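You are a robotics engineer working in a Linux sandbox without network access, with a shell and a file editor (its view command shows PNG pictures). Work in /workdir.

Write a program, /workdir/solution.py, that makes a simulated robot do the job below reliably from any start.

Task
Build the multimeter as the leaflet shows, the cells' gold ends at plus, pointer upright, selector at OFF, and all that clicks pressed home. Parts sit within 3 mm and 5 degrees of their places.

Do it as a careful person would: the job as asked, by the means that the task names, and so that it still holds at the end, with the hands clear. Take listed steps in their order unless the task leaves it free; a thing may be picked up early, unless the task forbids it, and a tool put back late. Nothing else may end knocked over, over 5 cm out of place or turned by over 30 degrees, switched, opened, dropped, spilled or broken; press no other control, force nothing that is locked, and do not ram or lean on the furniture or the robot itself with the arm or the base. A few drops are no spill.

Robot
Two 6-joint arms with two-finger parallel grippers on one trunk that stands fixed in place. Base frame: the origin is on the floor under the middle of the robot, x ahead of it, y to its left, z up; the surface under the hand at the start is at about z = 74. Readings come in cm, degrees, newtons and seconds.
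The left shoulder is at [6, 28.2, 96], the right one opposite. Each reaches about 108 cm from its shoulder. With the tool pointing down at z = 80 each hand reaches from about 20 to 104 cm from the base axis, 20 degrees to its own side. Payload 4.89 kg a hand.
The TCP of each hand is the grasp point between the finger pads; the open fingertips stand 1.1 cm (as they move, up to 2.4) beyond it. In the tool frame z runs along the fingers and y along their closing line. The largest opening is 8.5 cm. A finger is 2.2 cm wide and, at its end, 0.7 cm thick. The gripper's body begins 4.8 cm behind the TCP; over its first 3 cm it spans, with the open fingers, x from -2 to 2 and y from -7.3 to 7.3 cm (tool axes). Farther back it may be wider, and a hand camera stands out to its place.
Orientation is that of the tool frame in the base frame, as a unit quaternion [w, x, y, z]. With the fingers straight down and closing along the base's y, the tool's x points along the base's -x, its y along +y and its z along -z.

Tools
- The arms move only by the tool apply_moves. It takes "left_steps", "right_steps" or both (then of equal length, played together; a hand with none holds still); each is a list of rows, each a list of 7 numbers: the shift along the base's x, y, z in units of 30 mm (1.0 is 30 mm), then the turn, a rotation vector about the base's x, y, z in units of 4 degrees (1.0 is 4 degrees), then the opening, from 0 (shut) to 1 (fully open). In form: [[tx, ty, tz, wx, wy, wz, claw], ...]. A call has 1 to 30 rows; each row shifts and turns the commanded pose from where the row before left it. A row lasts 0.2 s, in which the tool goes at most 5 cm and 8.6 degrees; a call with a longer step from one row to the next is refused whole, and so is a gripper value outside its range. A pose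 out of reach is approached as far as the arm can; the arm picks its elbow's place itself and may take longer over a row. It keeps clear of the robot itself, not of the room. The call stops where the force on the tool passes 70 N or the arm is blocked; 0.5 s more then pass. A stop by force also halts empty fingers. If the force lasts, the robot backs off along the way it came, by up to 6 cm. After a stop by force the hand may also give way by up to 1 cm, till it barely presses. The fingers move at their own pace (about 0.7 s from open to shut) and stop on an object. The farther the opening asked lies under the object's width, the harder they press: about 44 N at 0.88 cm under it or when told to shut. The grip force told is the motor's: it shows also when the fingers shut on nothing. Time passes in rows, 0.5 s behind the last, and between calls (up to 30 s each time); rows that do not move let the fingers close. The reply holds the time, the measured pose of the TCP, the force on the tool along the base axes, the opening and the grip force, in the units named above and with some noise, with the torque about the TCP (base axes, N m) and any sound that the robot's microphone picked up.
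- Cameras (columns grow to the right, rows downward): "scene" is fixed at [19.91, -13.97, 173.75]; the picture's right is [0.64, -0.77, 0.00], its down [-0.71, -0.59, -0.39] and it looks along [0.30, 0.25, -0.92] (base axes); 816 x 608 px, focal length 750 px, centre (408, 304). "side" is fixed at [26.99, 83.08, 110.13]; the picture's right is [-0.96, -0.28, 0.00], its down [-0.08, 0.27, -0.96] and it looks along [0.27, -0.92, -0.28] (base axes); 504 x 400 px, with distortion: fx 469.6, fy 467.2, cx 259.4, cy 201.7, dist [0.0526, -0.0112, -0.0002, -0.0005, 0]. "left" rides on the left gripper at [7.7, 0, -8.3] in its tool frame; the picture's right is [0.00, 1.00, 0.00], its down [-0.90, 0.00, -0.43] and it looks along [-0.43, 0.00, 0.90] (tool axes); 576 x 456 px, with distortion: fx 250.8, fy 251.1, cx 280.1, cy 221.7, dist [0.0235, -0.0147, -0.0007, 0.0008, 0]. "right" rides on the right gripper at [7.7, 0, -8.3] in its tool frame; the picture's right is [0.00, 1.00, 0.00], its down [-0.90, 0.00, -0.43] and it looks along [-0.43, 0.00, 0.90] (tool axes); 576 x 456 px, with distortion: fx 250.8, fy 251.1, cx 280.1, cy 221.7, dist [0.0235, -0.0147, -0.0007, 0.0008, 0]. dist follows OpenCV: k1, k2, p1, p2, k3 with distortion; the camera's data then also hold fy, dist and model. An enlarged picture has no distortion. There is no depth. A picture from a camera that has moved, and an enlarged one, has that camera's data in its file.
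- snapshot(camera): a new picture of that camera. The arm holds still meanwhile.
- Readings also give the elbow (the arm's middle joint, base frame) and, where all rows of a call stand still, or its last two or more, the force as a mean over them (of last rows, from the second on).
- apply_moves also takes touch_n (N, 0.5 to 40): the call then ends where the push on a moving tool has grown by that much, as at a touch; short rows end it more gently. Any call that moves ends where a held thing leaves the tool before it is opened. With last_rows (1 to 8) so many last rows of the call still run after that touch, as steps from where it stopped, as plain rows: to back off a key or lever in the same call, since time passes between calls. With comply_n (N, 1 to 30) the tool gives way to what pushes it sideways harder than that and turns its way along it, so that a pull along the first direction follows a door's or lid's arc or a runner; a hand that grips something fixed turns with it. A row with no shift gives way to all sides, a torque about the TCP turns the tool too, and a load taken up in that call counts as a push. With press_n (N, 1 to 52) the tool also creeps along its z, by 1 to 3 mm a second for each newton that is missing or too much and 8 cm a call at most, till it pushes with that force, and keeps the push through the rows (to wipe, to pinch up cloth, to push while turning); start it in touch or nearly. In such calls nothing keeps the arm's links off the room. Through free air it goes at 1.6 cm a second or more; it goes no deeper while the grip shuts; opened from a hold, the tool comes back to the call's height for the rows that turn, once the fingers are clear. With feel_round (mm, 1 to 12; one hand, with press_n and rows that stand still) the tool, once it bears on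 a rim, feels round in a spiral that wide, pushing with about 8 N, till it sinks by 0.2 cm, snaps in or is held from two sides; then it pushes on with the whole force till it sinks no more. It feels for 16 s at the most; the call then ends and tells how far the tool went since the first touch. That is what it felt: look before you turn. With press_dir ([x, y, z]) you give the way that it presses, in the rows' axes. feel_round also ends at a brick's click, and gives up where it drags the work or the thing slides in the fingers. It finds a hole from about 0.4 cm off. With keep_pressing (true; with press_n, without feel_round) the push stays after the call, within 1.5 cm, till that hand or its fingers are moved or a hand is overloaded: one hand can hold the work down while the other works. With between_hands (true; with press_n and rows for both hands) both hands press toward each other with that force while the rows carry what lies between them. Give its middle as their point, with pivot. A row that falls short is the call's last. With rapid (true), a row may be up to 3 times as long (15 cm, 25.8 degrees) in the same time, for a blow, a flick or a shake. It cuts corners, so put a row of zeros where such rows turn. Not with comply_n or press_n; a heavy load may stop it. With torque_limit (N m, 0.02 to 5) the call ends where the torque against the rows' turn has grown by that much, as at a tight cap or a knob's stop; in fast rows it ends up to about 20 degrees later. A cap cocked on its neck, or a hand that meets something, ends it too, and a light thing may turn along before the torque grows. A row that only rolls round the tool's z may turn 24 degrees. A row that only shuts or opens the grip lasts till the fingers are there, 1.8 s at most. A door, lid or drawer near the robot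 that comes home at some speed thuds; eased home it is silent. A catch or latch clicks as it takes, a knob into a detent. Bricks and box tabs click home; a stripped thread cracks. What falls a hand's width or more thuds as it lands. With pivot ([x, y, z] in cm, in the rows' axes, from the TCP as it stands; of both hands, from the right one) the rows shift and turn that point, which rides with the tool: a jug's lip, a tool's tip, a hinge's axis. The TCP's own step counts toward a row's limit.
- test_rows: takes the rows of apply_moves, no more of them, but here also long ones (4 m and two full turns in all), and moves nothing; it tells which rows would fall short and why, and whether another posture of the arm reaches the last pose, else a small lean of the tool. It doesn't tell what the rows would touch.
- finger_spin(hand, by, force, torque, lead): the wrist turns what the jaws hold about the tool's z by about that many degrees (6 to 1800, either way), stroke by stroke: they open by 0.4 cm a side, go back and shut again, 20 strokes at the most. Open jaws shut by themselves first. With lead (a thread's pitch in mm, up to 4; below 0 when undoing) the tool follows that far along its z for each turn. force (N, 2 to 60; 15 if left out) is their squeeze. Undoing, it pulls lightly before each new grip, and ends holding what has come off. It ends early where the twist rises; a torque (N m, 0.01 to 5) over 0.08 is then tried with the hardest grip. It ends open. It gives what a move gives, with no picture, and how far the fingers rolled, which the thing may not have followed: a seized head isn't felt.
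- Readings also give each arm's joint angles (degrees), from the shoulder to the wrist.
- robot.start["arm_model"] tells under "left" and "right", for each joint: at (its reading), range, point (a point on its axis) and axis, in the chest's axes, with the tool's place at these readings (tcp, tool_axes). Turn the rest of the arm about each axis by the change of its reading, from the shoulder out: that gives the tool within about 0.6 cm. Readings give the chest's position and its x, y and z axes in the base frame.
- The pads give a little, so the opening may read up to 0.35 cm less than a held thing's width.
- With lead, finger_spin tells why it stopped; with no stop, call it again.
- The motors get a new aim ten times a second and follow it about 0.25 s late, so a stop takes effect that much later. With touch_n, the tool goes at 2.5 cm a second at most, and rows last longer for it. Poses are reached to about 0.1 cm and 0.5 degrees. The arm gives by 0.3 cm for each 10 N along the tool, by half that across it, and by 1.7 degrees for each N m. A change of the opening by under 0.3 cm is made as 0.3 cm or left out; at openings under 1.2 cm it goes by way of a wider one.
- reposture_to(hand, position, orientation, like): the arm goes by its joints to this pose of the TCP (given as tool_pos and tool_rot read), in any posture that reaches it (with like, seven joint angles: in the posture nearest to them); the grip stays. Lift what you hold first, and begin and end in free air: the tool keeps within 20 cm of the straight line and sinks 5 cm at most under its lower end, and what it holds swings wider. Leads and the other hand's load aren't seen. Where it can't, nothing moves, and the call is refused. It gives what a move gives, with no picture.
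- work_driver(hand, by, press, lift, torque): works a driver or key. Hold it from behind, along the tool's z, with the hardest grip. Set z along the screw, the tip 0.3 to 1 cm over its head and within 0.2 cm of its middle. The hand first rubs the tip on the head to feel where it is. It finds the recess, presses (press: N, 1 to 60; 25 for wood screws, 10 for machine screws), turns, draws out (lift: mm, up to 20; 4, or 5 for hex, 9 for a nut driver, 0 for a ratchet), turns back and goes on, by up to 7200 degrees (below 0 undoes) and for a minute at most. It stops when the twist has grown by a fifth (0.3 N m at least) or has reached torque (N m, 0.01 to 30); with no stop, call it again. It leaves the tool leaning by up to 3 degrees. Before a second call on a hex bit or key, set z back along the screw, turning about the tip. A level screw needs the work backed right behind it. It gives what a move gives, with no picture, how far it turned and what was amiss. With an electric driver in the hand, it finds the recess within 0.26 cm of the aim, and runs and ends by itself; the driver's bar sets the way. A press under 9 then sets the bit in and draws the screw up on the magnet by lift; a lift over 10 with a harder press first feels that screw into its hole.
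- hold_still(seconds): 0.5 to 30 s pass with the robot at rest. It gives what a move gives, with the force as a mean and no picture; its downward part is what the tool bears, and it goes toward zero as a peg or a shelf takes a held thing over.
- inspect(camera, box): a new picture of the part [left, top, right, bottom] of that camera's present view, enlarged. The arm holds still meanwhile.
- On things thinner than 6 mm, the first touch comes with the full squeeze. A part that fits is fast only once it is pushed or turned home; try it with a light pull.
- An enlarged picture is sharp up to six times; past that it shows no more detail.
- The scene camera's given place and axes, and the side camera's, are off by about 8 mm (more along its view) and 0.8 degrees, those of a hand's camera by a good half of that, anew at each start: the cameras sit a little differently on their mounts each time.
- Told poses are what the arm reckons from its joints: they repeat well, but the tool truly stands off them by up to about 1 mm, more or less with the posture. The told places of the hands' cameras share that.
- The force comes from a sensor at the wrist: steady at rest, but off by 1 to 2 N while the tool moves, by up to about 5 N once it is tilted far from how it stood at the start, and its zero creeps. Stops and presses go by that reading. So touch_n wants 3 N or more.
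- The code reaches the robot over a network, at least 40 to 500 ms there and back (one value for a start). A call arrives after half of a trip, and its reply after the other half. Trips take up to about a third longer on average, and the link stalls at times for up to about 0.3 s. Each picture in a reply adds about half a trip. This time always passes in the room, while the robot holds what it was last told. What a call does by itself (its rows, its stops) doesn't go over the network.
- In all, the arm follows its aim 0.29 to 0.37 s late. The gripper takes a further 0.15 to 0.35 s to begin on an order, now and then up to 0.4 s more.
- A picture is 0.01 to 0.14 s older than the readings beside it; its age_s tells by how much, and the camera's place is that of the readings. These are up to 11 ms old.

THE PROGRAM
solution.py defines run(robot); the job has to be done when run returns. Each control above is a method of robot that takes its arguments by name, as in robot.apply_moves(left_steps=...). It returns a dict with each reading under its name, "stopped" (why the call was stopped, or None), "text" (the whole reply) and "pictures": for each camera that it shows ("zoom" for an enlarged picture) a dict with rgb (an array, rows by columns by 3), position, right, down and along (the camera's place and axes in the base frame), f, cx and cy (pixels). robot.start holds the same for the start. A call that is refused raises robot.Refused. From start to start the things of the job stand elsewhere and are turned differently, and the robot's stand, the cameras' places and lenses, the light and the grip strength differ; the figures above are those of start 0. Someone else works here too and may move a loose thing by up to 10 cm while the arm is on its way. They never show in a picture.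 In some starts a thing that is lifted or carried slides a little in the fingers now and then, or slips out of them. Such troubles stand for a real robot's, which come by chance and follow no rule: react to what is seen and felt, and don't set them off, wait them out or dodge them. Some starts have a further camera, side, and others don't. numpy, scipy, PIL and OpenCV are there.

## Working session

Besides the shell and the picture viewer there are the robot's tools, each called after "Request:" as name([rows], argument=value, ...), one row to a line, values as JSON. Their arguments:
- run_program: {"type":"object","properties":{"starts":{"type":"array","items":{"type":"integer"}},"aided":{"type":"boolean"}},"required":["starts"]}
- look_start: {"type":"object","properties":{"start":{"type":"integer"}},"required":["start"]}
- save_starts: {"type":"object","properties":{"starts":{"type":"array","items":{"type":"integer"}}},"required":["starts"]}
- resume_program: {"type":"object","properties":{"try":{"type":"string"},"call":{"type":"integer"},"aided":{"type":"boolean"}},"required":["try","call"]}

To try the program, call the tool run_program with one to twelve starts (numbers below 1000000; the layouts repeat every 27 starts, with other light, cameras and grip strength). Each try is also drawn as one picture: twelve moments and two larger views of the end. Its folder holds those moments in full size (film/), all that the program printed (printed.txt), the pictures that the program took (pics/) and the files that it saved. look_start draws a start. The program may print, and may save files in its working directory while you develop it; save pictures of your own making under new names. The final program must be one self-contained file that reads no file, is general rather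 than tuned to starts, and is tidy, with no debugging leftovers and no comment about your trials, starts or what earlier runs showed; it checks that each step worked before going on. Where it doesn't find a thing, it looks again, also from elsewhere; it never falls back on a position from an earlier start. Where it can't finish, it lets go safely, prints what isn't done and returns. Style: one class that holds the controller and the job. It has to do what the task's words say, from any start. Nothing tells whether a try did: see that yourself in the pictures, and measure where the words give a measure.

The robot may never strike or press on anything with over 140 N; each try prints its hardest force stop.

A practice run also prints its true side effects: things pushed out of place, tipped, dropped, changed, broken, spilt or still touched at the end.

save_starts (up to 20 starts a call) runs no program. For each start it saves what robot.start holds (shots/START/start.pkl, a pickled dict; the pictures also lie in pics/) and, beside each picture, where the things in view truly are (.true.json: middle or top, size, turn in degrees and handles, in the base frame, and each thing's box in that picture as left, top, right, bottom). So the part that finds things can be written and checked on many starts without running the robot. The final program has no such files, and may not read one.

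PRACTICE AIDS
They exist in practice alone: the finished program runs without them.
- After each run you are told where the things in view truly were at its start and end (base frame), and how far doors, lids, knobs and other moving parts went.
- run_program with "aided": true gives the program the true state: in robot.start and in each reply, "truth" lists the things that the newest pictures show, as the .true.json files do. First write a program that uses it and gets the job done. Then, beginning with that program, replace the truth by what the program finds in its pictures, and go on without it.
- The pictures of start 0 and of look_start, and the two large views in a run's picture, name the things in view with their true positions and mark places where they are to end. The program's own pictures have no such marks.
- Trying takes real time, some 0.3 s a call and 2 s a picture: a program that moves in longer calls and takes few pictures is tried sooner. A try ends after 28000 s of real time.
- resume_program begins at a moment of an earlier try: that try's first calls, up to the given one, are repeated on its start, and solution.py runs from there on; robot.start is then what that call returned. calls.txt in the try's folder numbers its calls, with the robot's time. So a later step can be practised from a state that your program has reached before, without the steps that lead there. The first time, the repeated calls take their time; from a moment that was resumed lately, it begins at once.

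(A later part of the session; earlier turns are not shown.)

```bash
cd /workdir; ls; cat sm.sh; wc -l src/*.py; ls runs | tail -20
```

```text
__pycache__
ba.py
ba2.py
build.sh
camv.py
d1.py
d2.py
d3.py
d4.py
d5.py
d6.py
d7.py
d8.py
dev.py
dims.py
ed.py
ex.py
lib.py
m1.py
m2.py
meas.py
mont.py
ortho.py
pf.py
pics
runs
shots
sm.sh
solution.py
src
st.py
start0
sv.py
t1.py
t10.py
t11.py
t12.py
t13.py
t14.py
t15.py
t16.py
t17.py
t18.py
t19.py
t2.py
t3.py
t4.py
t5.py
t6.py
t7.py
t8.py
t9.py
tab.py
v
#!/bin/bash
for d in runs/$1_*; do echo "== $d $(grep -c . $d/calls.txt) $(head -c 150 $d/printed.txt)"; grep -h "TROUBLE\|STOCK\|NOT THERE\|END\|pop\|thud\|Error\|leant" $d/log.txt | sed 's/; the commanded pose is now the measured one//; s/stopped in row [0-9]* //' | cut -c1-${2:-170} | uniq -f1 | head -${3:-14}; done
  207 src/a_geo.py
  132 src/b_kit.py
  219 src/c_fit.py
  353 src/d_find.py
  242 src/e_plan.py
  713 src/f_job.py
 1866 total
018_start14
018_start3
019_start10
019_start15
019_start18
019_start4
020_start4
021_start18
022_start0
022_start10
022_start12
022_start13
022_start19
022_start21
022_start22
022_start23
022_start3
022_start4
022_start8
022_start9
```

```bash
cd /workdir; cat src/f_job.py | sed -n 1,520p
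```

```text
# ---------------------------------------------------------------- the job

def seat(place, entry, engaged, top, straddle=0.0, closing=Y, axes=np.eye(3), clicks=True):
    """A part's place in the case. It first meets the meter at the height entry over that, and has
    found its way in below the height engaged. It is pressed at top, the fingers apart by straddle."""
    return Record(pose=frame(place, axes), entry=entry, engaged=engaged, top=np.add(place, top),
                  straddle=straddle, closing=closing, clicks=clicks)


ALONG_X = turn(Y, 90)
# The leaflet's steps, in order.
SEATS = dict(
    first_cell=seat((-2.68, -6.85, 1.42), 1.3, 0.6, (0, 0, 0.72), axes=ALONG_X),
    second_cell=seat((2.72, -6.85, 1.42), 1.3, 0.6, (0, 0, 0.72), axes=ALONG_X),
    movement=seat((0, 4.6, 0.4), 0.55, 0.4, (0, 0, 1.6), 1.3, X),
    battery=seat((0, -4.5, 0.4), 0.65, 0.45, (0, 0, 2.6), clicks=False),
    board=seat((0, 0, 1.2), 0.75, 0.52, (-0.3, 0, 0.31), 1.3),
    trimmer=seat((2.7, 0, 1.5), 0.4, 0.28, (0, 0, 2.98)),
    buzzer=seat((-3.1, -1.0, 1.5), 0.4, 0.28, (0, 0, 1.4)),
    fuse=seat((-3.45, 1.2, 2.2), 0.4, 0.5, (0, 0, 0.28), axes=ALONG_X),
    rotor=seat((-0.3, 0, 1.5), 3.0, 2.5, (0, 0, 1.2), 1.3, clicks=False),
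    scale=seat((0, 5.6, 2.2), 0.9, 0.45, (0, 0.7, 0.25), clicks=False),
    pointer=seat((0, 4.2, 2.45), 0.65, 0.45, (0, 0, 0.9)),
    panel=seat((0, 0, 0.4), 4.1, 0.4, (1.1, 0, 3.2), closing=X),
    window=seat((0, 5.6, 0.4), 3.3, 0.4, (0, 0, 4.35)),
    cover=seat((0, -5.6, 0.4), 3.3, 0.4, (0, 0, 4.3)),
    red_jack=seat((4.6, 1.3, 2.9), 0.7, 0.5, (0, 0, 1.9)),
    black_jack=seat((4.6, -1.3, 2.9), 0.7, 0.5, (0, 0, 1.9)),
    wheel=seat((2.7, 0, 3.6), 0.9, 0.6, (0, 0, 1.4)),
    selector=seat((-0.3, 0, 3.6), 0.9, 0.6, (0, 0, 2.12)))
SIDES = ('left', 'right')
DOWN = turn(Y, 180)
TABLE_HEIGHT = 74


def other(side):
    return SIDES[side == 'left']


def rows_along(start, poses, opening, pace, twist=8):
    """Rows that lead through the poses, each of so many cm and degrees at the most."""
    rows = []
    for pose in poses:
        shift, spin = pose[:3, 3] - start[:3, 3], rotation_vector(pose[:3, :3] @ start[:3, :3].T)
        count = int(np.ceil(max(np.linalg.norm(shift) / pace, np.linalg.norm(spin) / twist, 0.1)))
        rows += [np.r_[shift / 3 / count, spin / 4 / count, opening].tolist()] * count
        start = pose
    return rows


def camera_pose(picture):
    axes = np.array([picture[key] for key in ('right', 'down', 'along')]).T
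    return frame(picture['position'], Rotation.from_matrix(axes).as_matrix())


def over(point, height, yaw=0):
    """The pose of a downward tool whose camera stands this high over the point."""
    axes = turn(Z, yaw) @ DOWN
    return frame(point + height * Z - axes @ CAMERA, axes)


def upright(pose, height):
    return frame((*pose[:2, 3], height), swing(pose[:3, 2], Z) @ pose[:3, :3])


def nearest_equivalent(kind, goal, pose):
    """Of the poses that are as good as the goal, the one closest to the given pose."""
    goals = goal @ symmetries(kind)
    goal = goals[np.argmax(np.sum(goals[:, :3, :3] * pose[:3, :3], (1, 2)))]
    if FOLDS.get(kind, 1) > 4:
        return shifted(turned(pose, swing(pose[:3, 2], goal[:3, 2]), pose[:3, 3]), (goal - pose)[:3, 3])
    return goal


def drawn_back(tool, width, kind, pose):
    """The tool moved up, with the pads sliding past the part, till the fingertips are clear of it."""
    way = Z - tool[2, 1] * tool[:3, 1]
    rise = carry(pose, SHAPES[kind].skin)[:, 2].max() + 1.7 - carry(tool, tip_reach(width) * Z)[2]
    return shifted(tool, rise / way[2] * way)


class MeterBuilder:
    """Finds the kit's parts with the hand cameras and fits them one by one. While one hand sets a
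    part in, the other one looks on from the side. A step that goes wrong raises a RuntimeError."""

    def __init__(self, robot):
        self.robot, self.readings = robot, robot.start
        self.hands = {}
        for side in SIDES:
            picture = robot.start['pictures'][side]
            self.hands[side] = Record(
                chain=arm_chain(robot.start, side), camera=inverse(self.tool(side)) @ camera_pose(picture),
                mount=np.eye(4), focal=picture['f'], centre=np.array([picture['cx'], picture['cy']]),
                size=np.array(picture['rgb'].shape[1::-1]), tint=None, opening=1.0, load=None, tried=[])
        self.bench = self.leaflet = None
        self.models, self.parts, self.seated = dict(SHAPES), {}, {}
        self.clicked, self.presses, self.trouble = False, 0, None

    # ------------------------------------------------------------ readings and what is known of the room

    def tool(self, side):
        return tool_pose(self.readings, side)

    def width(self, side):
        return float(np.clip(self.readings[side + '_width'], 0, FULL_WIDTH))

    def gripping(self, side):
        return self.readings[side + '_finger_force'] > 6

    def held_pose(self, side):
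        return self.tool(side) @ inverse(self.hands[side].load.hold)

    def arm(self, side):
        chain = self.hands[side].chain
        return posture(chain, np.array(self.readings[side + '_joint angles'])[chain.real])

    def gripper(self, side):
        return placed(stack(gripper_solids(self.width(side))), self.tool(side))

    def arm_solids(self, side):
        return whole_arm(Record(points=self.arm(side).points, tool=self.tool(side)), self.width(side))

    def solids(self, *without):
        return joined([room_solids(self.bench, self.leaflet)] + [
            placed(self.models[kind].solids, pose) for kind, pose in self.parts.items() if kind not in without])

    def middle(self, kind):
        return carry(self.parts[kind], self.models[kind].middle)

    def side_of(self, point):
        return SIDES[int(carry(inverse(self.bench), point)[0] > 0)]

    def seat_of(self, kind):
        return self.parts['case'] @ SEATS[kind].pose

    def misfit(self, kind, pose):
        """How far a part with this pose is from sitting in its place."""
        goal = nearest_equivalent(kind, self.seat_of(kind), pose)
        shift, spin = (pose - goal)[:3, 3], rotation_vector(pose[:3, :3] @ goal[:3, :3].T)
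        return Record(aside=np.linalg.norm(shift[:2]), height=shift[2], lean=np.linalg.norm(spin[:2]), yaw=abs(spin[2]))

    # ------------------------------------------------------------ moving

    def play(self, rows, **options):
        """Plays rows for one or both hands. Tells why the robot stopped early, if it did."""
        length = max(len(some) for some in rows.values())
        steps = {side + '_steps': some + [[0.0] * 6 + some[-1][6:]] * (length - len(some)) for side, some in rows.items()}
        for first in range(0, length, 30):
            self.readings = self.robot.apply_moves(**{key: some[first:first + 30] for key, some in steps.items()}, **options)
            for sound in re.findall('snap|click|pop', ' '.join(re.findall('heard.*', self.readings['text']))):
                self.clicked = sound != 'pop'
            if any(self.hands[side].load and not self.gripping(side) for side in rows):
                raise RuntimeError('the part left the fingers')
            if 'out of reach' in self.readings['text']:
                raise RuntimeError('a pose was out of reach')
            if self.readings['stopped']:
                return self.readings['stopped']
        return None

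    def follow(self, paths, pace=4.5):
        stop = self.play({side: rows_along(self.tool(side), poses, self.hands[side].opening, pace)
                          for side, poses in paths.items()})
        if stop:
            raise RuntimeError(stop)

    def rise(self, side, height):
        self.follow({side: [shifted(self.tool(side), height * Z)]}, 0.6)

    def stay(self, side, rows=1, **options):
        self.play({side: [[0] * 6 + [self.hands[side].opening]] * rows}, **options)

    def set_width(self, side, width):
        self.hands[side].opening = float(np.clip(width / FULL_WIDTH, 0, 1))
        self.stay(side)

    def push(self, side, force, **options):
        self.stay(side, 5, press_n=force, press_dir=[0, 0, -1], **options)

    def ease(self, side):
        """Takes back what the arm has given way under a push."""
        for _ in range(2):
            force = self.readings[side + '_contact_force'][2]
            if force > 5:
                self.play({side: rows_along(np.eye(4), [frame(0.028 * force * Z)], self.hands[side].opening, 0.5)})

    def lower(self, side, goal, gentle=0.0):
        """Goes straight down to the goal, the last stretch slowly, and tells how far short it stopped.
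        Only a second stop at the same place shows for sure that something is in the way."""
        opening, short = self.hands[side].opening, np.inf
        while True:
            back = (self.tool(side) - goal)[:3, 3]
            brink = shifted(goal, unit(back) * min(gentle, np.linalg.norm(back)))
            rows = rows_along(self.tool(side), [brink], opening, 0.5) + rows_along(brink, [goal], opening, 0.1)
            if not self.play({side: rows}, touch_n=5):
                return 0.0
            before, short = short, (self.tool(side) - goal)[2, 3]
            if before - short < 0.08:
                return short

    def route(self, side, goal):
        """The lowest free way to the goal: up, across and down."""
        hand, start, here = self.hands[side], self.tool(side), self.arm(side)
        there = posture_for(hand.chain, goal)
        if there is None:
            return None
        count = 2 + int(max(np.linalg.norm((goal - start)[:2, 3]) / 3, np.abs(there.angles - here.angles).max() / 15))
        shares = np.linspace(0, 1, count)
        headings = [posture(hand.chain, here.angles + share * (there.angles - here.angles)).tool[:3, :3] for share in shares]
        headings[0], headings[-1] = start[:3, :3], goal[:3, :3]
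        partner = self.arm_solids(other(side))
        solids = joined([self.solids(hand.load and hand.load.kind), partner])
        solids, width = chosen(solids, ~solids.flat), (self.width(side) + hand.opening * FULL_WIDTH) / 2
        cargo = carry(inverse(hand.load.hold), SHAPES[hand.load.kind].skin[::3]) if hand.load else np.zeros((1, 3))

        def free(poses, solids):
            arm = here
            for pose in poses:
                arm = posture_for(hand.chain, pose, arm.angles)
                if not arm or clearance(arm, width, 0, solids, 0.9) < 0 or gaps(solids, carry(pose, cargo)).min() < 0.9:
                    return False
            return True

        for rise in (0, 1, 2, 3.5, 5.5, 8, 12, 17, 23):
            height = max(start[2, 3], goal[2, 3]) + rise
            across = [frame((*(start + share * (goal - start))[:2, 3], height), axes) for share, axes in zip(shares, headings)]
            legs = [[shifted(end, lift * Z) for lift in np.arange(4, height - end[2, 3], 4)] for end in (start, goal)]
            if free(across, solids) and all(free(leg, partner) for leg in legs):
                return across[:1] + across + across[-1:] + [goal]
        return None

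    def in_reach(self, side, path):
        rows = rows_along(self.tool(side), path[::-1 - len(path) // 30][::-1], self.hands[side].opening, 400, 181)
        return 'short' not in self.robot.test_rows(**{side + '_steps': rows})['text']

    def travel(self, side, goals):
        """Moves a hand to the first of the goals to which there is a free way, and tells which that is."""
        for goal in goals:
            path = self.route(side, goal)
            if path and self.in_reach(side, path):
                self.follow({side: path}, 2.0 if self.hands[side].load else 4.5)
                return goal
        raise RuntimeError(f'no free way for the {side} hand')

    def parking_places(self, side):
        return [frame(carry(self.bench, (x * PAIR[side == 'right'], -5, z)), DOWN) for x, z in ((39, 30), (33, 38))]

    def park(self, side):
        places = self.parking_places(side)
        if all(np.linalg.norm((self.tool(side) - place)[:3, 3]) > 2 for place in places):
            self.travel(side, places)

    # ------------------------------------------------------------ looking

    def picture(self, side, corners):
        hand = self.hands[side]
        shot = self.robot.inspect(camera=side, box=[int(round(v)) for v in corners])['pictures']['zoom']
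        view = Record(side=side, pose=camera_pose(shot) @ hand.mount, focal=shot['f'], centre=np.array([shot['cx'], shot['cy']]),
                      image=cv2.GaussianBlur(shot['rgb'].astype('f4'), (0, 0), 0.8),
                      hand=joined([self.gripper(side), self.arm_solids(other(side))]))
        if hand.tint is not None:
            view.white = mat_colour(view, hand.tint)
        return view

    def look(self, side, point, half):
        """An enlarged picture that shows about so far on each side of the point."""
        hand = self.hands[side]
        whole = Record(pose=self.tool(side) @ hand.camera @ hand.mount, focal=hand.focal, centre=hand.centre)
        depth = (point - whole.pose[:3, 3]) @ whole.pose[:3, 2]
        extent = hand.size / 2 * np.clip(half * hand.focal / depth / (hand.size[1] / 2), 1 / 6, 0.99)
        middle = np.clip(pixels(whole, point), extent, hand.size - extent)
        return self.picture(side, [*(middle - extent), *(middle + extent)])

    def look_twice(self, kind, half):
        """Pictures of a part's place from straight above and from the side where most of it shows."""
        point, skin = self.middle(kind), carry(self.parts[kind], self.models[kind].skin[::5])
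        side, screens = self.side_of(point), nearby(self.solids(kind), point, half + 6)
        self.park(other(side))
        self.hands[side].opening = 1.0

        def hidden(shift):
            eye = point + shift + 20 * Z
            return round(8 * np.mean(depths(screens, eye, skin + 0.2 * Z - eye).min(0) < 1))

        outward = PAIR[side == 'left'] * Y
        self.travel(side, [over(point + shift, 20) for shift in sorted((12 * outward, -12 * outward, -11 * X), key=hidden)])
        aslant = self.look(side, point, half)
        self.travel(side, [over(point, height, yaw) for height in (20, 25) for yaw in (0, 50, -50)])
        return [self.look(side, point, half), aslant]

    def survey(self, height=33, yaw=75):
        """Pictures of the whole bench from above, half of them with the hands turned round."""
        views = []
        for x, y, way in ((-28, -13, -1), (-9, -13, -1), (-9, 5, 1), (-28, 5, 1)):
            paths = {}
            for side, beside in zip(SIDES, (0, 37)):
                goal = over(carry(self.bench, (x + beside, y, 0)), height, way * yaw)
                turning = np.trace(goal[:3, :3] @ self.tool(side)[:3, :3].T) < 1
                paths[side] = [frame((goal + self.tool(side))[:3, 3] / 2, DOWN)] * bool(turning) + [goal]
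            self.follow(paths)
            views += [self.picture(side, (148, 0, 412, 208)) for side in SIDES]
        return views

    # ------------------------------------------------------------ getting to know the bench

    def remount(self, side, offset, views):
        """Corrects a camera's mount, also in the views that were taken with it."""
        self.hands[side].mount = self.hands[side].mount @ offset
        for view in views:
            if view.side == side:
                view.pose = view.pose @ offset

    def calibrate(self):
        """Finds how each camera sits, from the finger pads, and then the mat and the leaflet."""
        self.follow({side: [shifted(self.tool(side), (116 - self.tool(side)[2, 3]) * Z), frame((44, y, 118), DOWN)]
                     for side, y in zip(SIDES, (22, -22))})
        pad_views = {side: [] for side in SIDES}
        for opening, corners in ((0.3, (205, 225, 355, 343)), (1.0, (140, 215, 420, 390))):
            self.play({side: [[0] * 6 + [opening]] for side in SIDES})
            for side in SIDES:
                view = self.picture(side, corners)
                view.marks = [body(shape(pad_solids(self.width(side)), 0.1), self.tool(side))]
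                pad_views[side].append(view)
        for side in SIDES:
            self.remount(side, mount_from_pads(pad_views[side]), pad_views[side])
        views = [self.picture(side, (60, 0, 500, 340)) for side in SIDES]
        self.bench = find_mat(views)
        self.leaflet = find_leaflet(views, self.bench)
        for view in views:
            self.hands[view.side].tint = mat_tint([view], self.bench)
        return pad_views['left'] + pad_views['right']

    def identify(self, views, groups):
        """Finds those parts of these groups whose places aren't known."""
        for kinds in groups:
            models = {kind: self.models[kind] for kind in kinds if kind not in [*self.parts, *self.seated]}
            for kind, fit in tell_apart(models, views, self.bench, self.solids()).items() if models else ():
                self.parts[kind] = fit.pose
                if kind == 'case' and not self.seated:
                    self.parts[kind] = max((fit.pose, fit.pose @ frame(axes=turn(Z, 180))), key=lambda pose: lettering(pose, views))

    def feel_mat(self, side, clutter):
        """The height of the mat, felt with the fingertips at a bare spot."""
        spot = free_spot(self.bench, joined([self.solids(), clutter]), carry(self.bench, (20 * PAIR[side == 'right'], -5, 0)))
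        self.hands[side].opening = 0.15
        self.travel(side, [frame(spot + 5 * Z, DOWN)])
        self.lower(side, frame(spot + (tip_reach(self.width(side)) - 0.8) * Z, DOWN), 1.6)
        height = self.tool(side)[2, 3] - tip_reach(self.width(side))
        self.park(side)
        return height

    def tune(self, views):
        """Refines the cameras' mounts together with the bench and the large parts."""
        bodies = [body(self.models[kind], pose, ((0.5, 0.5, 0.1), (0.3, 0.3, 3))) for kind, pose in self.parts.items()]
        bodies.append(body(SHAPES['bench'], self.bench, ((0.5, 0.5, 0.002), (0.01, 0.01, 1))))
        rigs = {side: rig([view for view in views if view.side == side], (0.3, 0.6)) for side in SIDES}
        adjust(bodies, list(rigs.values()), (0.4, 0.3) + FINE)
        self.bench = upright(bodies[-1].pose, self.bench[2, 3])
        self.parts = {kind: thing.pose for kind, thing in zip(self.parts, bodies)}
        for side in SIDES:
            self.remount(side, rigs[side].offset, views)

    def get_ready(self):
        pad_views = self.calibrate()
        views = self.survey()
        bench = body(SHAPES['bench'], self.bench, ((1, 1, 0.05), (0.05, 0.05, 2)))
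        adjust([bench], [rig(views)], (0.8, 0.5, 0.3, 0.2))
        self.bench = bench.pose
        self.identify(views, LOOKALIKES[:4])
        clutter = unexplained(views, self.bench, self.solids())
        self.park('right')
        heights = [self.feel_mat(side, clutter) for side in SIDES]
        self.bench = upright(self.bench, np.mean(heights) if np.ptp(heights) < 0.2 else min(heights))
        if 'case' in self.parts:
            self.parts['case'] = upright(self.parts['case'], self.bench[2, 3])
        self.tune(views + pad_views)
        self.identify(views, LOOKALIKES)

    # ------------------------------------------------------------ finding a part

    def take_stock(self, height, yaw):
        """Surveys the bench anew, and seeks all that is no longer where it was."""
        for side in SIDES:
            self.hands[side].opening = 1.0
            self.park(side)
        views = self.survey(height, yaw)
        for kind, pose in list(self.parts.items()):
            fit = rate(self.models[kind], pose, views, self.solids(kind))
            if fit.merit < 0.55:
                del self.parts[kind]
            elif np.linalg.norm(middle_of(fit) - self.middle(kind)) > 0.2:
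                self.parts[kind] = fit.pose
        self.identify(views, LOOKALIKES)

    def look_closely(self, kind, slack):
        """Seeks a part within so far of its supposed place. Gives the pictures if it is there."""
        model, point = self.models[kind], self.middle(kind)
        views, known = self.look_twice(kind, model.radius + 3 + slack), self.solids(kind)
        fits = [rate(model, self.parts[kind], views, known), recognise(model, RESTS[kind], point, views, known, slack)]
        fit = right_way_round(settle(max(filter(None, fits), key=lambda fit: fit.merit), views, known), views, known)
        if fit.merit < 0.45:
            return None
        self.parts[kind] = fit.pose
        self.refit_neighbours(kind, views)
        return views

    def refit_neighbours(self, kind, views):
        point, reach = self.middle(kind), self.models[kind].radius + 2.5
        for name, pose in self.parts.items():
            if name not in (kind, 'case') and len(nearby(placed(self.models[name].solids, pose), point, reach).half):
                fit = body(self.models[name], pose, ((0.2, 0.2, 0.05), (0.1, 0.1, 2)))
                adjust([fit], [rig(views)], (0.2,) + FINE, nearby(self.solids(name), point, reach + 6))
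                if fit.match > 0.5 and fit.count > 60:
                    self.parts[name] = fit.pose

    def locate(self, kind):
        """Makes sure of a part's pose with close pictures, searching ever more widely for it."""
        for stock, slack in ((None, 0.5), (None, 4), ((33, 75), 0.5), ((40, 105), 0.5)):
            if stock:
                self.parts.pop(kind, None)
                self.take_stock(*stock)
            views = kind in self.parts and 'case' in self.parts and self.look_closely(kind, slack)
            if views:
                return views
        raise RuntimeError('the part was not found')

    # ------------------------------------------------------------ taking a part and putting it down

    def worker(self, side, solids):
        """What a plan for this hand has to mind, the other arm in its parking place included."""
        hand, partner = self.hands[side], posture_for(self.hands[other(side)].chain, self.parking_places(other(side))[0])
        return Record(chain=hand.chain, tried=hand.tried,
                      solids=joined([solids, whole_arm(partner or self.arm(other(side)), FULL_WIDTH)]))

    def plan(self, kind):
        """A transfer that brings the part to its seat or, failing that, to where it lies more handily."""
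        model, pose, goal = SHAPES[kind], self.parts[kind], self.seat_of(kind)
        solids = self.solids(kind)
        workers = {side: self.worker(side, chosen(solids, ~solids.flat)) for side in SIDES}
        up, pinned = goal[2, :3], kind.endswith('jack')
        tilt = min(angle_between(same[2, :3], up) for same in pose @ symmetries(kind))

        def seats(_):
            lifts = [lift for lift in (0, 0.15, 0.3) if lift < SEATS[kind].entry - 0.15]
            poses = np.array([shifted(same, lift * Z) for lift in lifts for same in goal @ symmetries(kind)])
            return poses, np.repeat(2 * np.array(lifts), len(poses) // len(lifts)), 2.0

        def rests(grasp):
            closing, stand = grasp.axes[:, 1], swing(up, Z)
            ways = [(stand @ turn(closing, a), 0.012 * abs(a)) for a in (0, -12, 12, -24, 24) if not pinned]
            ways += [(stand @ turn(closing, a), 1.5 if tilt > 110 or pinned else 3.0) for a in (-105, -90, 90, 105) if tilt > 55 or pinned]
            ways += [(swing(pose[2, :3], Z), 3.0)]
            poses = np.array([rests_at(model, spot, axes) for axes, _ in ways]).reshape(-1, 4, 4)
            awkward = 0.15 * (1 - poses[:, :3, :3] @ up @ unit(carry(self.bench, -12 * Y) - spot + X / 100))
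            return poses, np.repeat([cost for _, cost in ways], len(poses) // len(ways)) + awkward, 1.0

        plan = (tilt < 55 or pinned) and plan_transfer(kind, pose, seats, solids, workers)
        if plan:
            return Record(**vars(plan), final=True)
        spot = free_spot(self.bench, solids, self.middle(kind))
        plan = plan_transfer(kind, pose, rests, solids, workers)
        if plan is None:
            raise RuntimeError('no grip was found')
        return Record(**vars(plan), final=False)

    def pick(self, kind, plan, views):
        side, model, hand = plan.side, SHAPES[kind], self.hands[plan.side]
        screens = nearby(self.solids(kind), self.middle(kind), model.radius + 16)
        spare = next((spare for spare in (0.6, 0.45, 0.3)
                      if clearance(plan.take.arm, plan.width, spare, screens) > min(plan.take.gap, 0.25) - 0.05), SPARE)
        self.park(other(side))
        hand.opening = (plan.width + 2 * spare) / FULL_WIDTH
        self.travel(side, [drawn_back(plan.take.part @ plan.hold, plan.width, kind, plan.take.part)])
        view = self.look(side, self.middle(kind), model.radius + 1.5)
        thing, still_there = (body(model, plan.take.part, ((0.2, 0.2, 0.1), (1, 1, 5))) for _ in range(2))
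        adjust([still_there], [rig([view])], FINE, screens)
        if still_there.count > 25 and still_there.match < 0.3:
            raise RuntimeError('the part is not where it was')
        adjust([thing], [rig([view])] + [rig([earlier], (0.03, 0.1)) for earlier in views], FINE, screens)
        self.parts[kind], goal = thing.pose, thing.pose @ plan.hold
        self.follow({side: [drawn_back(goal, plan.width, kind, thing.pose)]})
        short = self.lower(side, goal, 0.6)
        if short > 0.3:
            raise RuntimeError('something is in the way of the fingers')
        if short:
            self.rise(side, 0.12)
        self.set_width(side, plan.width - 0.4)
        if not self.gripping(side) or abs(self.width(side) - plan.width + 0.05) > 0.3:
            raise RuntimeError('the fingers did not close on the part')
        missed = (inverse(goal) @ self.tool(side))[:3, 3] * (1, 0, 1)
        hand.load = Record(kind=kind, hold=plan.hold @ frame(missed), width=plan.width, origin=thing.pose)
        self.rise(side, 2.0)

    def release(self, side):
        """Opens the fingers a little and draws them up."""
        hand, load = self.hands[side], self.hands[side].load
        self.parts[load.kind], hand.load = self.held_pose(side), None
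        self.set_width(side, load.width + 2 * SPARE)
        self.follow({side: [drawn_back(self.tool(side), load.width, load.kind, self.parts[load.kind])]}, 0.6)

    def put_down(self, side, pose):
        goal = pose @ self.hands[side].load.hold
        self.travel(side, [shifted(goal, 2 * Z)])
        self.lower(side, shifted(goal, -0.1 * Z), 0.6)
        self.release(side)

    # ------------------------------------------------------------ setting a part in

    def watch(self, side, kind, pose):
        """Brings the free hand to where its camera sees a part with this pose from another direction."""
        model, helper = SHAPES[kind], other(side)
        point, outward = carry(pose, model.middle), PAIR[helper == 'left']
        first = unit(carry(self.tool(side), CAMERA) - point)
        screens = joined([self.solids(kind), self.arm_solids(side)])
        screens = chosen(screens, ~screens.flat)

        def worth(way):
            eye = Record(pose=frame(point + 33 * way, swing(Z, -way)), focal=1, centre=np.full(2, 50), image=np.zeros((99, 99)))
            shown = len(outline(model, pose, eye, screens).points) / len(model.edges.core)
```

```bash
cd /workdir; cat src/f_job.py | sed -n 520,720p; cat dev.py
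```

```text
            shown = len(outline(model, pose, eye, screens).points) / len(model.edges.core)
            return (shown + 0.02) * np.linalg.norm(np.cross(way, first))

        def stances():
            ways = [turn(Z, bearing * outward) @ turn(Y, -slope) @ X for bearing in range(20, 141, 15) for slope in (28, 40, 55)]
            for way, roll in itertools.product(sorted(ways, key=worth, reverse=True), (0, 60, -60, 110, -110)):
                sideways = unit(np.cross(Z, way))
                axes = np.array([np.cross(sideways, -way), sideways, -way]).T @ turn(Z, roll)
                arm = posture_for(self.hands[helper].chain, frame(point + 33 * way - axes @ CAMERA, axes))
                if arm and clearance(arm, FULL_WIDTH, 0, screens) > 3:
                    yield arm.tool

        self.hands[helper].opening = 1.0
        self.travel(helper, stances())

    def sight(self, side, kind, thing):
        """Fits a part and the meter to both hands' pictures, in the frame of the working hand's camera."""
        views = [self.look(hand, middle_of(thing), thing.model.radius + 2.5) for hand in (side, other(side))]
        meter = body(self.models['case'], upright(self.parts['case'], self.bench[2, 3]), ((0.3, 0.3, 0.05), (0.1, 0.1, 1)))
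        meter, thing = fit_together(meter, thing, views)
        if meter.match < 0.45:
            del self.parts['case']
            raise RuntimeError('the case is not where it was')
        self.parts['case'] = meter.pose
        if thing.match < 0.25:
            raise RuntimeError('the part is not where it should be')
        return thing.pose, views

    def align(self, side, height):
        """Brings the held part right over its seat, at this height. The arm rounds off very short
        steps, so each correction comes with a hop."""
        load = self.hands[side].load
        for _ in range(4):
            tool, model = self.tool(side), SHAPES[load.kind]
            pose = self.sight(side, load.kind, body(model, self.held_pose(side), ((0.2, 0.1, 0.2), (1.5, 6, 1.5)), tool[:3, :3]))[0]
            load.hold = inverse(pose) @ tool
            goal = nearest_equivalent(load.kind, self.seat_of(load.kind), pose)
            self.follow({side: [shifted(goal, (height + hop) * Z) @ load.hold for hop in (0.5, 0)]}, 1.0)
            if np.linalg.norm((carry(goal, model.skin) - carry(pose, model.skin))[:, :2], axis=1).max() < 0.1:
                break
        return goal

    def insert(self, kind, plan):
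        """Sets the held part into its seat and lets go. Gives pictures of how it then sits."""
        side, load, place = plan.side, self.hands[plan.side].load, SEATS[kind]
        goal = nearest_equivalent(kind, self.seat_of(kind), plan.put.part)
        lift = (plan.put.part - goal)[2, 3]
        self.travel(side, [shifted(goal, (place.entry + 2.2) * Z) @ load.hold])
        if self.lower(side, shifted(goal, (place.entry + 0.6) * Z) @ load.hold):
            self.rise(side, 0.6)
        self.watch(side, kind, self.held_pose(side))
        for attempt in range(4):
            goal = self.align(side, place.entry + 0.3)
            if self.lower(side, shifted(goal, (lift - 0.1) * Z) @ load.hold, min(place.entry + 0.3, 1.2)) > 0.3:
                self.push(side, 10, **(dict(feel_round=1 + attempt) if attempt else {}))
                self.ease(side)
            height = self.misfit(kind, self.held_pose(side)).height
            if height < max(place.engaged, lift + 0.1):
                break
            self.rise(side, place.entry + 0.5 - height)
        else:
            raise RuntimeError('the part does not go in')
        self.release(side)
        return self.check(side, kind)

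    def check(self, side, kind):
        """Sees how the part under the hand sits now, and gives the pictures."""
        self.parts[kind], views = self.sight(side, kind, body(SHAPES[kind], self.parts[kind], (0.3, 5)))
        return views

    def engaged(self, kind):
        off = self.misfit(kind, self.parts[kind])
        indicates = kind in ('pointer', 'selector')
        return off.aside < 0.3 and off.height < SEATS[kind].engaged + 0.15 and off.lean < 15 and off.yaw < (3 if indicates else 10)

    def poise(self, kind, side):
        """Brings the fingertips over the point where the part is pressed. Gives the pose in which they touch it."""
        place, case = SEATS[kind], self.parts['case']
        peak = max(carry(self.parts[name], self.models[name].skin)[:, 2].max() for name in (kind, 'case'))
        spot = carry(case, place.top)
        headings = [upright(case, 0)[:3, :3] @ swing(Y, place.closing) @ turn(Z, yaw) @ DOWN for yaw in (0, 180)]
        headings.sort(key=lambda axes: -np.sum(axes * self.tool(side)[:3, :3]))
        self.set_width(side, place.straddle)
        above = self.travel(side, [frame((*spot[:2], peak + 1.3 + tip_reach(place.straddle)), axes) for axes in headings])
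        return shifted(above, (spot[2] - peak - 1.3) * Z)

    def attend(self, kind):
        """Brings one hand over a part in its seat and the other to watch. Tells which is over it."""
        side = self.side_of(self.middle(kind))
        self.poise(kind, side)
        self.watch(side, kind, self.parts[kind])
        return side

    def press_home(self, kind, side):
        """Presses on the part with the fingertips, ever harder till it has clicked and sinks no more, and looks at it."""
        touch, above = self.poise(kind, side), self.tool(side)
        self.lower(side, shifted(touch, -0.4 * Z), 1.0)
        for force in (14, 26, 38, 52) if SEATS[kind].clicks else (10,):
            clicked, height = self.clicked, self.tool(side)[2, 3]
            self.push(side, force)
            if clicked and height - self.tool(side)[2, 3] < 0.07:
                break
        self.ease(side)
        self.follow({side: [above]}, 0.6)
        self.set_width(side, 5)
        self.presses += 1
        self.check(side, kind)

    def home(self, kind):
        """Whether the part sits as it should. One that stays silent under the hardest press is pressed thrice."""
        low = self.engaged(kind) and self.misfit(kind, self.parts[kind]).height < (0.25 if self.presses else 0.1)
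        return low and (not SEATS[kind].clicks or self.presses >= (1 if self.clicked else 3))

    # ------------------------------------------------------------ the steps

    def fit(self, kind):
        """Finds a part, turns it the right way up, sets it in and presses it home."""
        views, side = self.locate(kind), None
        for _ in range(5):
            if self.engaged(kind):
                break
            plan = self.plan(kind)
            self.hands[plan.side].tried += [plan.take.arm.tool, plan.put.arm.tool]
            self.pick(kind, plan, views)
            self.clicked, self.presses = False, 0
            if plan.final:
                views, side = self.insert(kind, plan), plan.side
            else:
                self.put_down(plan.side, plan.put.part)
                views, side = self.locate(kind), None
        if self.engaged(kind) and not self.home(kind):
            self.press_home(kind, side or self.attend(kind))
        if not self.home(kind):
            raise RuntimeError('the part does not go home')

    def take_over(self, kind):
        """From now on the part counts as a piece of the meter."""
        pose = inverse(self.parts['case']) @ self.parts.pop(kind)
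        self.seated[kind] = SEATS[kind].pose if SEATS[kind].clicks else pose
        self.models['case'] = merged([(self.models['case'], np.eye(4)), (SHAPES[kind], self.seated[kind])])
        self.clicked, self.presses = False, 0
        for hand in self.hands.values():
            hand.tried = []

    def let_go(self, side):
        """After a mishap: puts back what the hand still holds, and lifts the hand clear."""
        hand, load = self.hands[side], self.hands[side].load
        if load and self.gripping(side):
            self.rise(side, 3.5)
            self.park(other(side))
            self.put_down(side, load.origin)
        elif load:
            self.parts[load.kind] = resting(SHAPES[load.kind], self.held_pose(side), self.solids(load.kind))
            hand.load = None
        elif self.gripping(side):
            self.set_width(side, self.width(side) + 2 * SPARE)
        if self.tool(side)[2, 3] < TABLE_HEIGHT + 13:
            self.rise(side, 4.0)

    def clear_hands(self):
        for side in sorted(SIDES, key=lambda side: not self.hands[side].load):
            self.let_go(side)

    def succeeds(self, step, tries):
        """Tries a step, clearing the hands before each new try."""
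        for attempt in range(tries):
            try:
                if attempt:
                    self.clear_hands()
                step()
                return True
            except (RuntimeError, self.robot.Refused) as trouble:
                self.trouble = trouble
        return False

    def withdraw(self):
        self.clear_hands()
        for side in SIDES:
            self.park(side)

    def build(self):
        if self.succeeds(self.get_ready, 2):
            for kind in SEATS:
                if not self.succeeds(functools.partial(self.fit, kind), 7):
                    break
                self.take_over(kind)
        if len(self.seated) < len(SEATS):
            print(f'Not done, because {self.trouble}:', ', '.join(kind for kind in SEATS if kind not in self.seated))
        if self.bench is not None:
            self.succeeds(self.withdraw, 3)


def run(robot):
    MeterBuilder(robot).build()

# ================================================================ development only
import pickle, time, traceback, re
np.set_printoptions(precision=2, suppress=True, linewidth=200)
NAMES={'meter case':'case','block battery':'battery','switch rotor':'rotor','scale plate':'scale','round cell':'cell','battery cover':'cover','range board':'board','meter fuse':'fuse','buzzer':'buzzer','zero trimmer':'trimmer','range panel':'panel','range selector':'selector','zero wheel':'wheel','red jack':'red_jack','black jack':'black_jack'}
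class Spy:
    def __init__(s, r): s.r=r; s.start=r.start; s.Refused=r.Refused; s.n=0; s.truth={}; s.log=open('log.txt','w'); s.last=None
    def note(s,*a): print('#%d'%s.n,*a,file=s.log,flush=True)
    def __getattr__(s, name):
        def call(**k):
            z=getattr(s.r,name)(**k); s.n+=1; s.last=z
            if z.get('truth'): s.truth=z['truth']
            if name=='test_rows':
                if 'short' in z['text']: s.note('    test',re.sub(r'row [\d, ]+ \(','(',z['text'])[:150])
            elif name!='inspect':
                o={a:b for a,b in k.items() if 'steps' not in a and a!='press_dir'}; hs=[h for h in SIDES if h+'_steps' in k] or SIDES
                extra=[re.sub('; the commanded pose.*','',l).replace('the force on the tool changed by as much as was asked','TOUCH') for l in z['text'].split('\n') if l and not re.match(r'(t:|left_|right_|chest|left joints|right joints)',l) and 'joints allow' not in l]
                if o or extra or z['stopped'] or name!='apply_moves' or not np.any(np.array(k[hs[0]+'_steps'])[:,:6]):
                    s.note('   ',o or '',*['%s %s F%s w%s/%s'%(h[0],z[h+'_tool_pos'],z[h+'_contact_force'],z[h+'_width'],z[h+'_finger_force']) for h in hs],extra or '')
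            return z
        return call
def overlay(v,items):
    im=np.clip(v.image[...,::-1],0,255); im=(255*(im/255)**.75).astype('u1').copy()
    for k,(m,T) in enumerate(items):
        S=joined([v.hand]+[placed(chosen(a.solids,~a.solids.flat),b) for j,(a,b) in enumerate(items) if j!=k])
        s=outline(m,T,v,S)
        if len(s.points)<3: continue
        o,d,px=edge_offsets(v,s,.04)
        for i,p in enumerate(pixels(v,s.points)): cv2.circle(im,(int(p[0]*8),int(p[1]*8)),6,(0,0,255) if abs(o[i])>.025+.6*px or d[i]<.1 else (0,255,0),-1,cv2.LINE_AA,3)
    return im
def rel(a,b):
    C=DEV.parts.get('case',np.eye(4))[:3,:3]; return '%s %s'%((b-a)[:3,3]@C, (rotation_vector(b[:3,:3]@a[:3,:3].T)@C).round(1))
def packed(views): return [{k:x for k,x in vars(v).items() if k not in('image','marks')} for v in views]
def keep(tag,views,items,**more):
    tag='%04d_%s_%s'%(DEV.robot.n,DEV.now,tag)
    if items is not None: cv2.imwrite(tag+'.jpg',np.hstack([cv2.resize(overlay(v,items),(576,454)) for v in views]),[1,80])
    pickle.dump(dict(views=packed(views),parts=dict(DEV.parts),seated=dict(DEV.seated),bench=DEV.bench,leaflet=DEV.leaflet,kind=DEV.now,truth=DEV.robot.truth,tools={h:DEV.tool(h) for h in SIDES},widths={h:DEV.width(h) for h in SIDES},**more),open(tag+'.pkl','wb'))
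_adjust,_together,_way=adjust,fit_together,right_way_round
def adjust(bodies,rigs,windows,screens=None):
    before=[b.pose for b in bodies]; _adjust(bodies,rigs,windows,screens)
    if traceback.extract_stack()[-2].name=='pick':
        DEV.robot.note('  fit pick',*['[%s m%.2f n%d]'%(rel(p,b.pose),b.match,b.count) for p,b in zip(before,bodies)])
        if len(rigs)==1: keep('pick',rigs[0].views,[(b.model,b.pose) for b in bodies],before=before)
def fit_together(base,thing,views):
    out=_together(base,thing,views)
    DEV.robot.note('  fit sight',*['[%s m%.2f n%d]'%(rel(p.pose,b.pose),b.match,b.count) for p,b in zip((base,thing),out)],'off seat',rel(nearest_equivalent(DEV.now,out[0].pose@SEATS[DEV.now].pose,out[1].pose),out[1].pose))
    keep('sight',views,[(b.model,b.pose) for b in out],before=[(b.pose,b.stiffness) for b in(base,thing)],after=[b.pose for b in out]); return out
def right_way_round(fit,views,known):
    DEV.fitted=_way(fit,views,known); return DEV.fitted
class Dev(MeterBuilder):
    now=''
    def dump(s):
        pickle.dump(dict(parts=s.parts,seated=s.seated,bench=s.bench,leaflet=s.leaflet,hands=s.hands,n=s.robot.n,clicked=s.clicked,presses=s.presses),open('state_%04d.pkl'%s.robot.n,'wb'))
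    def picture(s,side,corners):
        v=super().picture(side,corners); v.jpg=cv2.imencode('.jpg',s.robot.last['pictures']['zoom']['rgb'][...,::-1],[1,96,cv2.IMWRITE_JPEG_SAMPLING_FACTOR,cv2.IMWRITE_JPEG_SAMPLING_FACTOR_444])[1]; return v
    def get_ready(s):
        if RESUME: return
        super().get_ready(); s.robot.note('ready; bench',s.bench[:3,3],'missing',[k for k in SEATS if k not in s.parts]); s.against_truth()
    def identify(s,views,groups):
        super().identify(views,groups)
        if len(groups)>4: keep('survey',views,None)
    def take_stock(s,*a):
        old=dict(s.parts); super().take_stock(*a)
        s.robot.note('  STOCK',[k for k in ['case',*SEATS] if k not in s.seated and k not in s.parts],'moved',{k:(p-old[k])[:3,3] for k,p in s.parts.items() if k in old and np.linalg.norm((p-old[k])[:3,3])>.6})
    def against_truth(s,only=None):
        for t in s.robot.truth.get('things',[]) if isinstance(s.robot.truth,dict) else s.robot.truth:
            k=NAMES.get(t['name']); ks=[n for n in s.parts if n==k or k=='cell' and 'cell' in n]
            if not ks or 'case' not in s.parts: continue
            k=min(ks,key=lambda n:np.linalg.norm(s.middle(n)-t['centre'])); e=carry(s.parts[k],SHAPES[k].middle)-t['centre']
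            if k==only and np.abs(e).max()<3 or only is None and np.abs(e).max()>.25: s.robot.note('  truth',k,'err',e,'tilt %.0f vs %.0f'%(angle_between(s.parts[k][:3,2],Z),t['tilt']),'in case',carry(inverse(s.parts['case']),t['centre']))
    def fit(s,kind):
        if kind in s.seated: return
        if LAST in s.seated: raise KeyboardInterrupt
        s.now=kind; s.dump(); s.robot.note('=====',kind,'t',s.readings['t'],'cpu %.0f'%time.process_time())
        try: super().fit(kind)
        except (RuntimeError,s.robot.Refused) as e:
            s.robot.note('  TROUBLE',kind,e,[f.name for f in traceback.extract_tb(e.__traceback__)][2:5]); raise
    def take_over(s,kind):
        if kind not in s.seated: super().take_over(kind)
    def clear_hands(s):
        try: super().clear_hands()
        except (RuntimeError,s.robot.Refused) as e:
            s.robot.note('  TROUBLE clearing',e,[f.name for f in traceback.extract_tb(e.__traceback__)][2:5]); raise
    def push(s,side,force,**o):
        h=lambda:s.misfit(s.now,s.held_pose(side)).height if s.hands[side].load else s.tool(side)[2,3]-tip_reach(SEATS[s.now].straddle)-carry(s.parts['case'],SEATS[s.now].top)[2]
        a=h(); super().push(side,force,**o); s.robot.note('  push',s.now,'held' if s.hands[side].load else 'tips',force,'%.2f -> %.2f'%(a,h()),'CLICK' if s.clicked else '')
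    def check(s,side,kind):
        v=super().check(side,kind); s.against_truth(kind); return v
    def look_twice(s,kind,half):
        s.views=super().look_twice(kind,half); return s.views
    def look_closely(s,kind,slack):
        old=s.parts[kind]; v=super().look_closely(kind,slack); f=s.fitted
        s.robot.note('  close',kind,'moved',middle_of(f)-carry(old,f.model.middle),'tilt %.0f'%angle_between(f.pose[:3,2],Z),'merit %.2f match %.2f'%(f.merit,f.match),'' if f.flat else 'LEANS','' if v else 'NOT THERE')
        keep('close',s.views,[(f.model,f.pose)],old=old,slack=slack)
        if v: s.against_truth(kind)
        return v
    def plan(s,kind):
        p=super().plan(kind); lean=lambda a:angle_between(a.arm.tool[:3,2],-Z)
        s.robot.note('  plan %s%.1f %s lean %.0f/%.0f gap %.2f/%.2f w%.2f'%('S' if p.final else 'R',p.cost,p.side,lean(p.take),lean(p.put),p.take.gap,p.put.gap,p.width),'tip',carry(p.hold,tip_reach(p.width)*Z)); return p
def run(robot):
    global DEV
    if RESUME:
        DEV=Dev.__new__(Dev); DEV.robot=Spy(robot); DEV.readings=robot.start; vars(DEV).update(pickle.loads(RESUME)); DEV.robot.n=DEV.n; DEV.models=dict(SHAPES)
        DEV.models['case']=merged([(SHAPES['case'],np.eye(4))]+[(SHAPES[k],p) for k,p in DEV.seated.items()])
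    else: DEV=Dev(Spy(robot))
    try: DEV.build(); DEV.robot.note('END seated',len(DEV.seated),'t',DEV.readings['t'])
    except KeyboardInterrupt: pass
    except Exception: DEV.robot.note(traceback.format_exc()); print(traceback.format_exc()[-600:])
```

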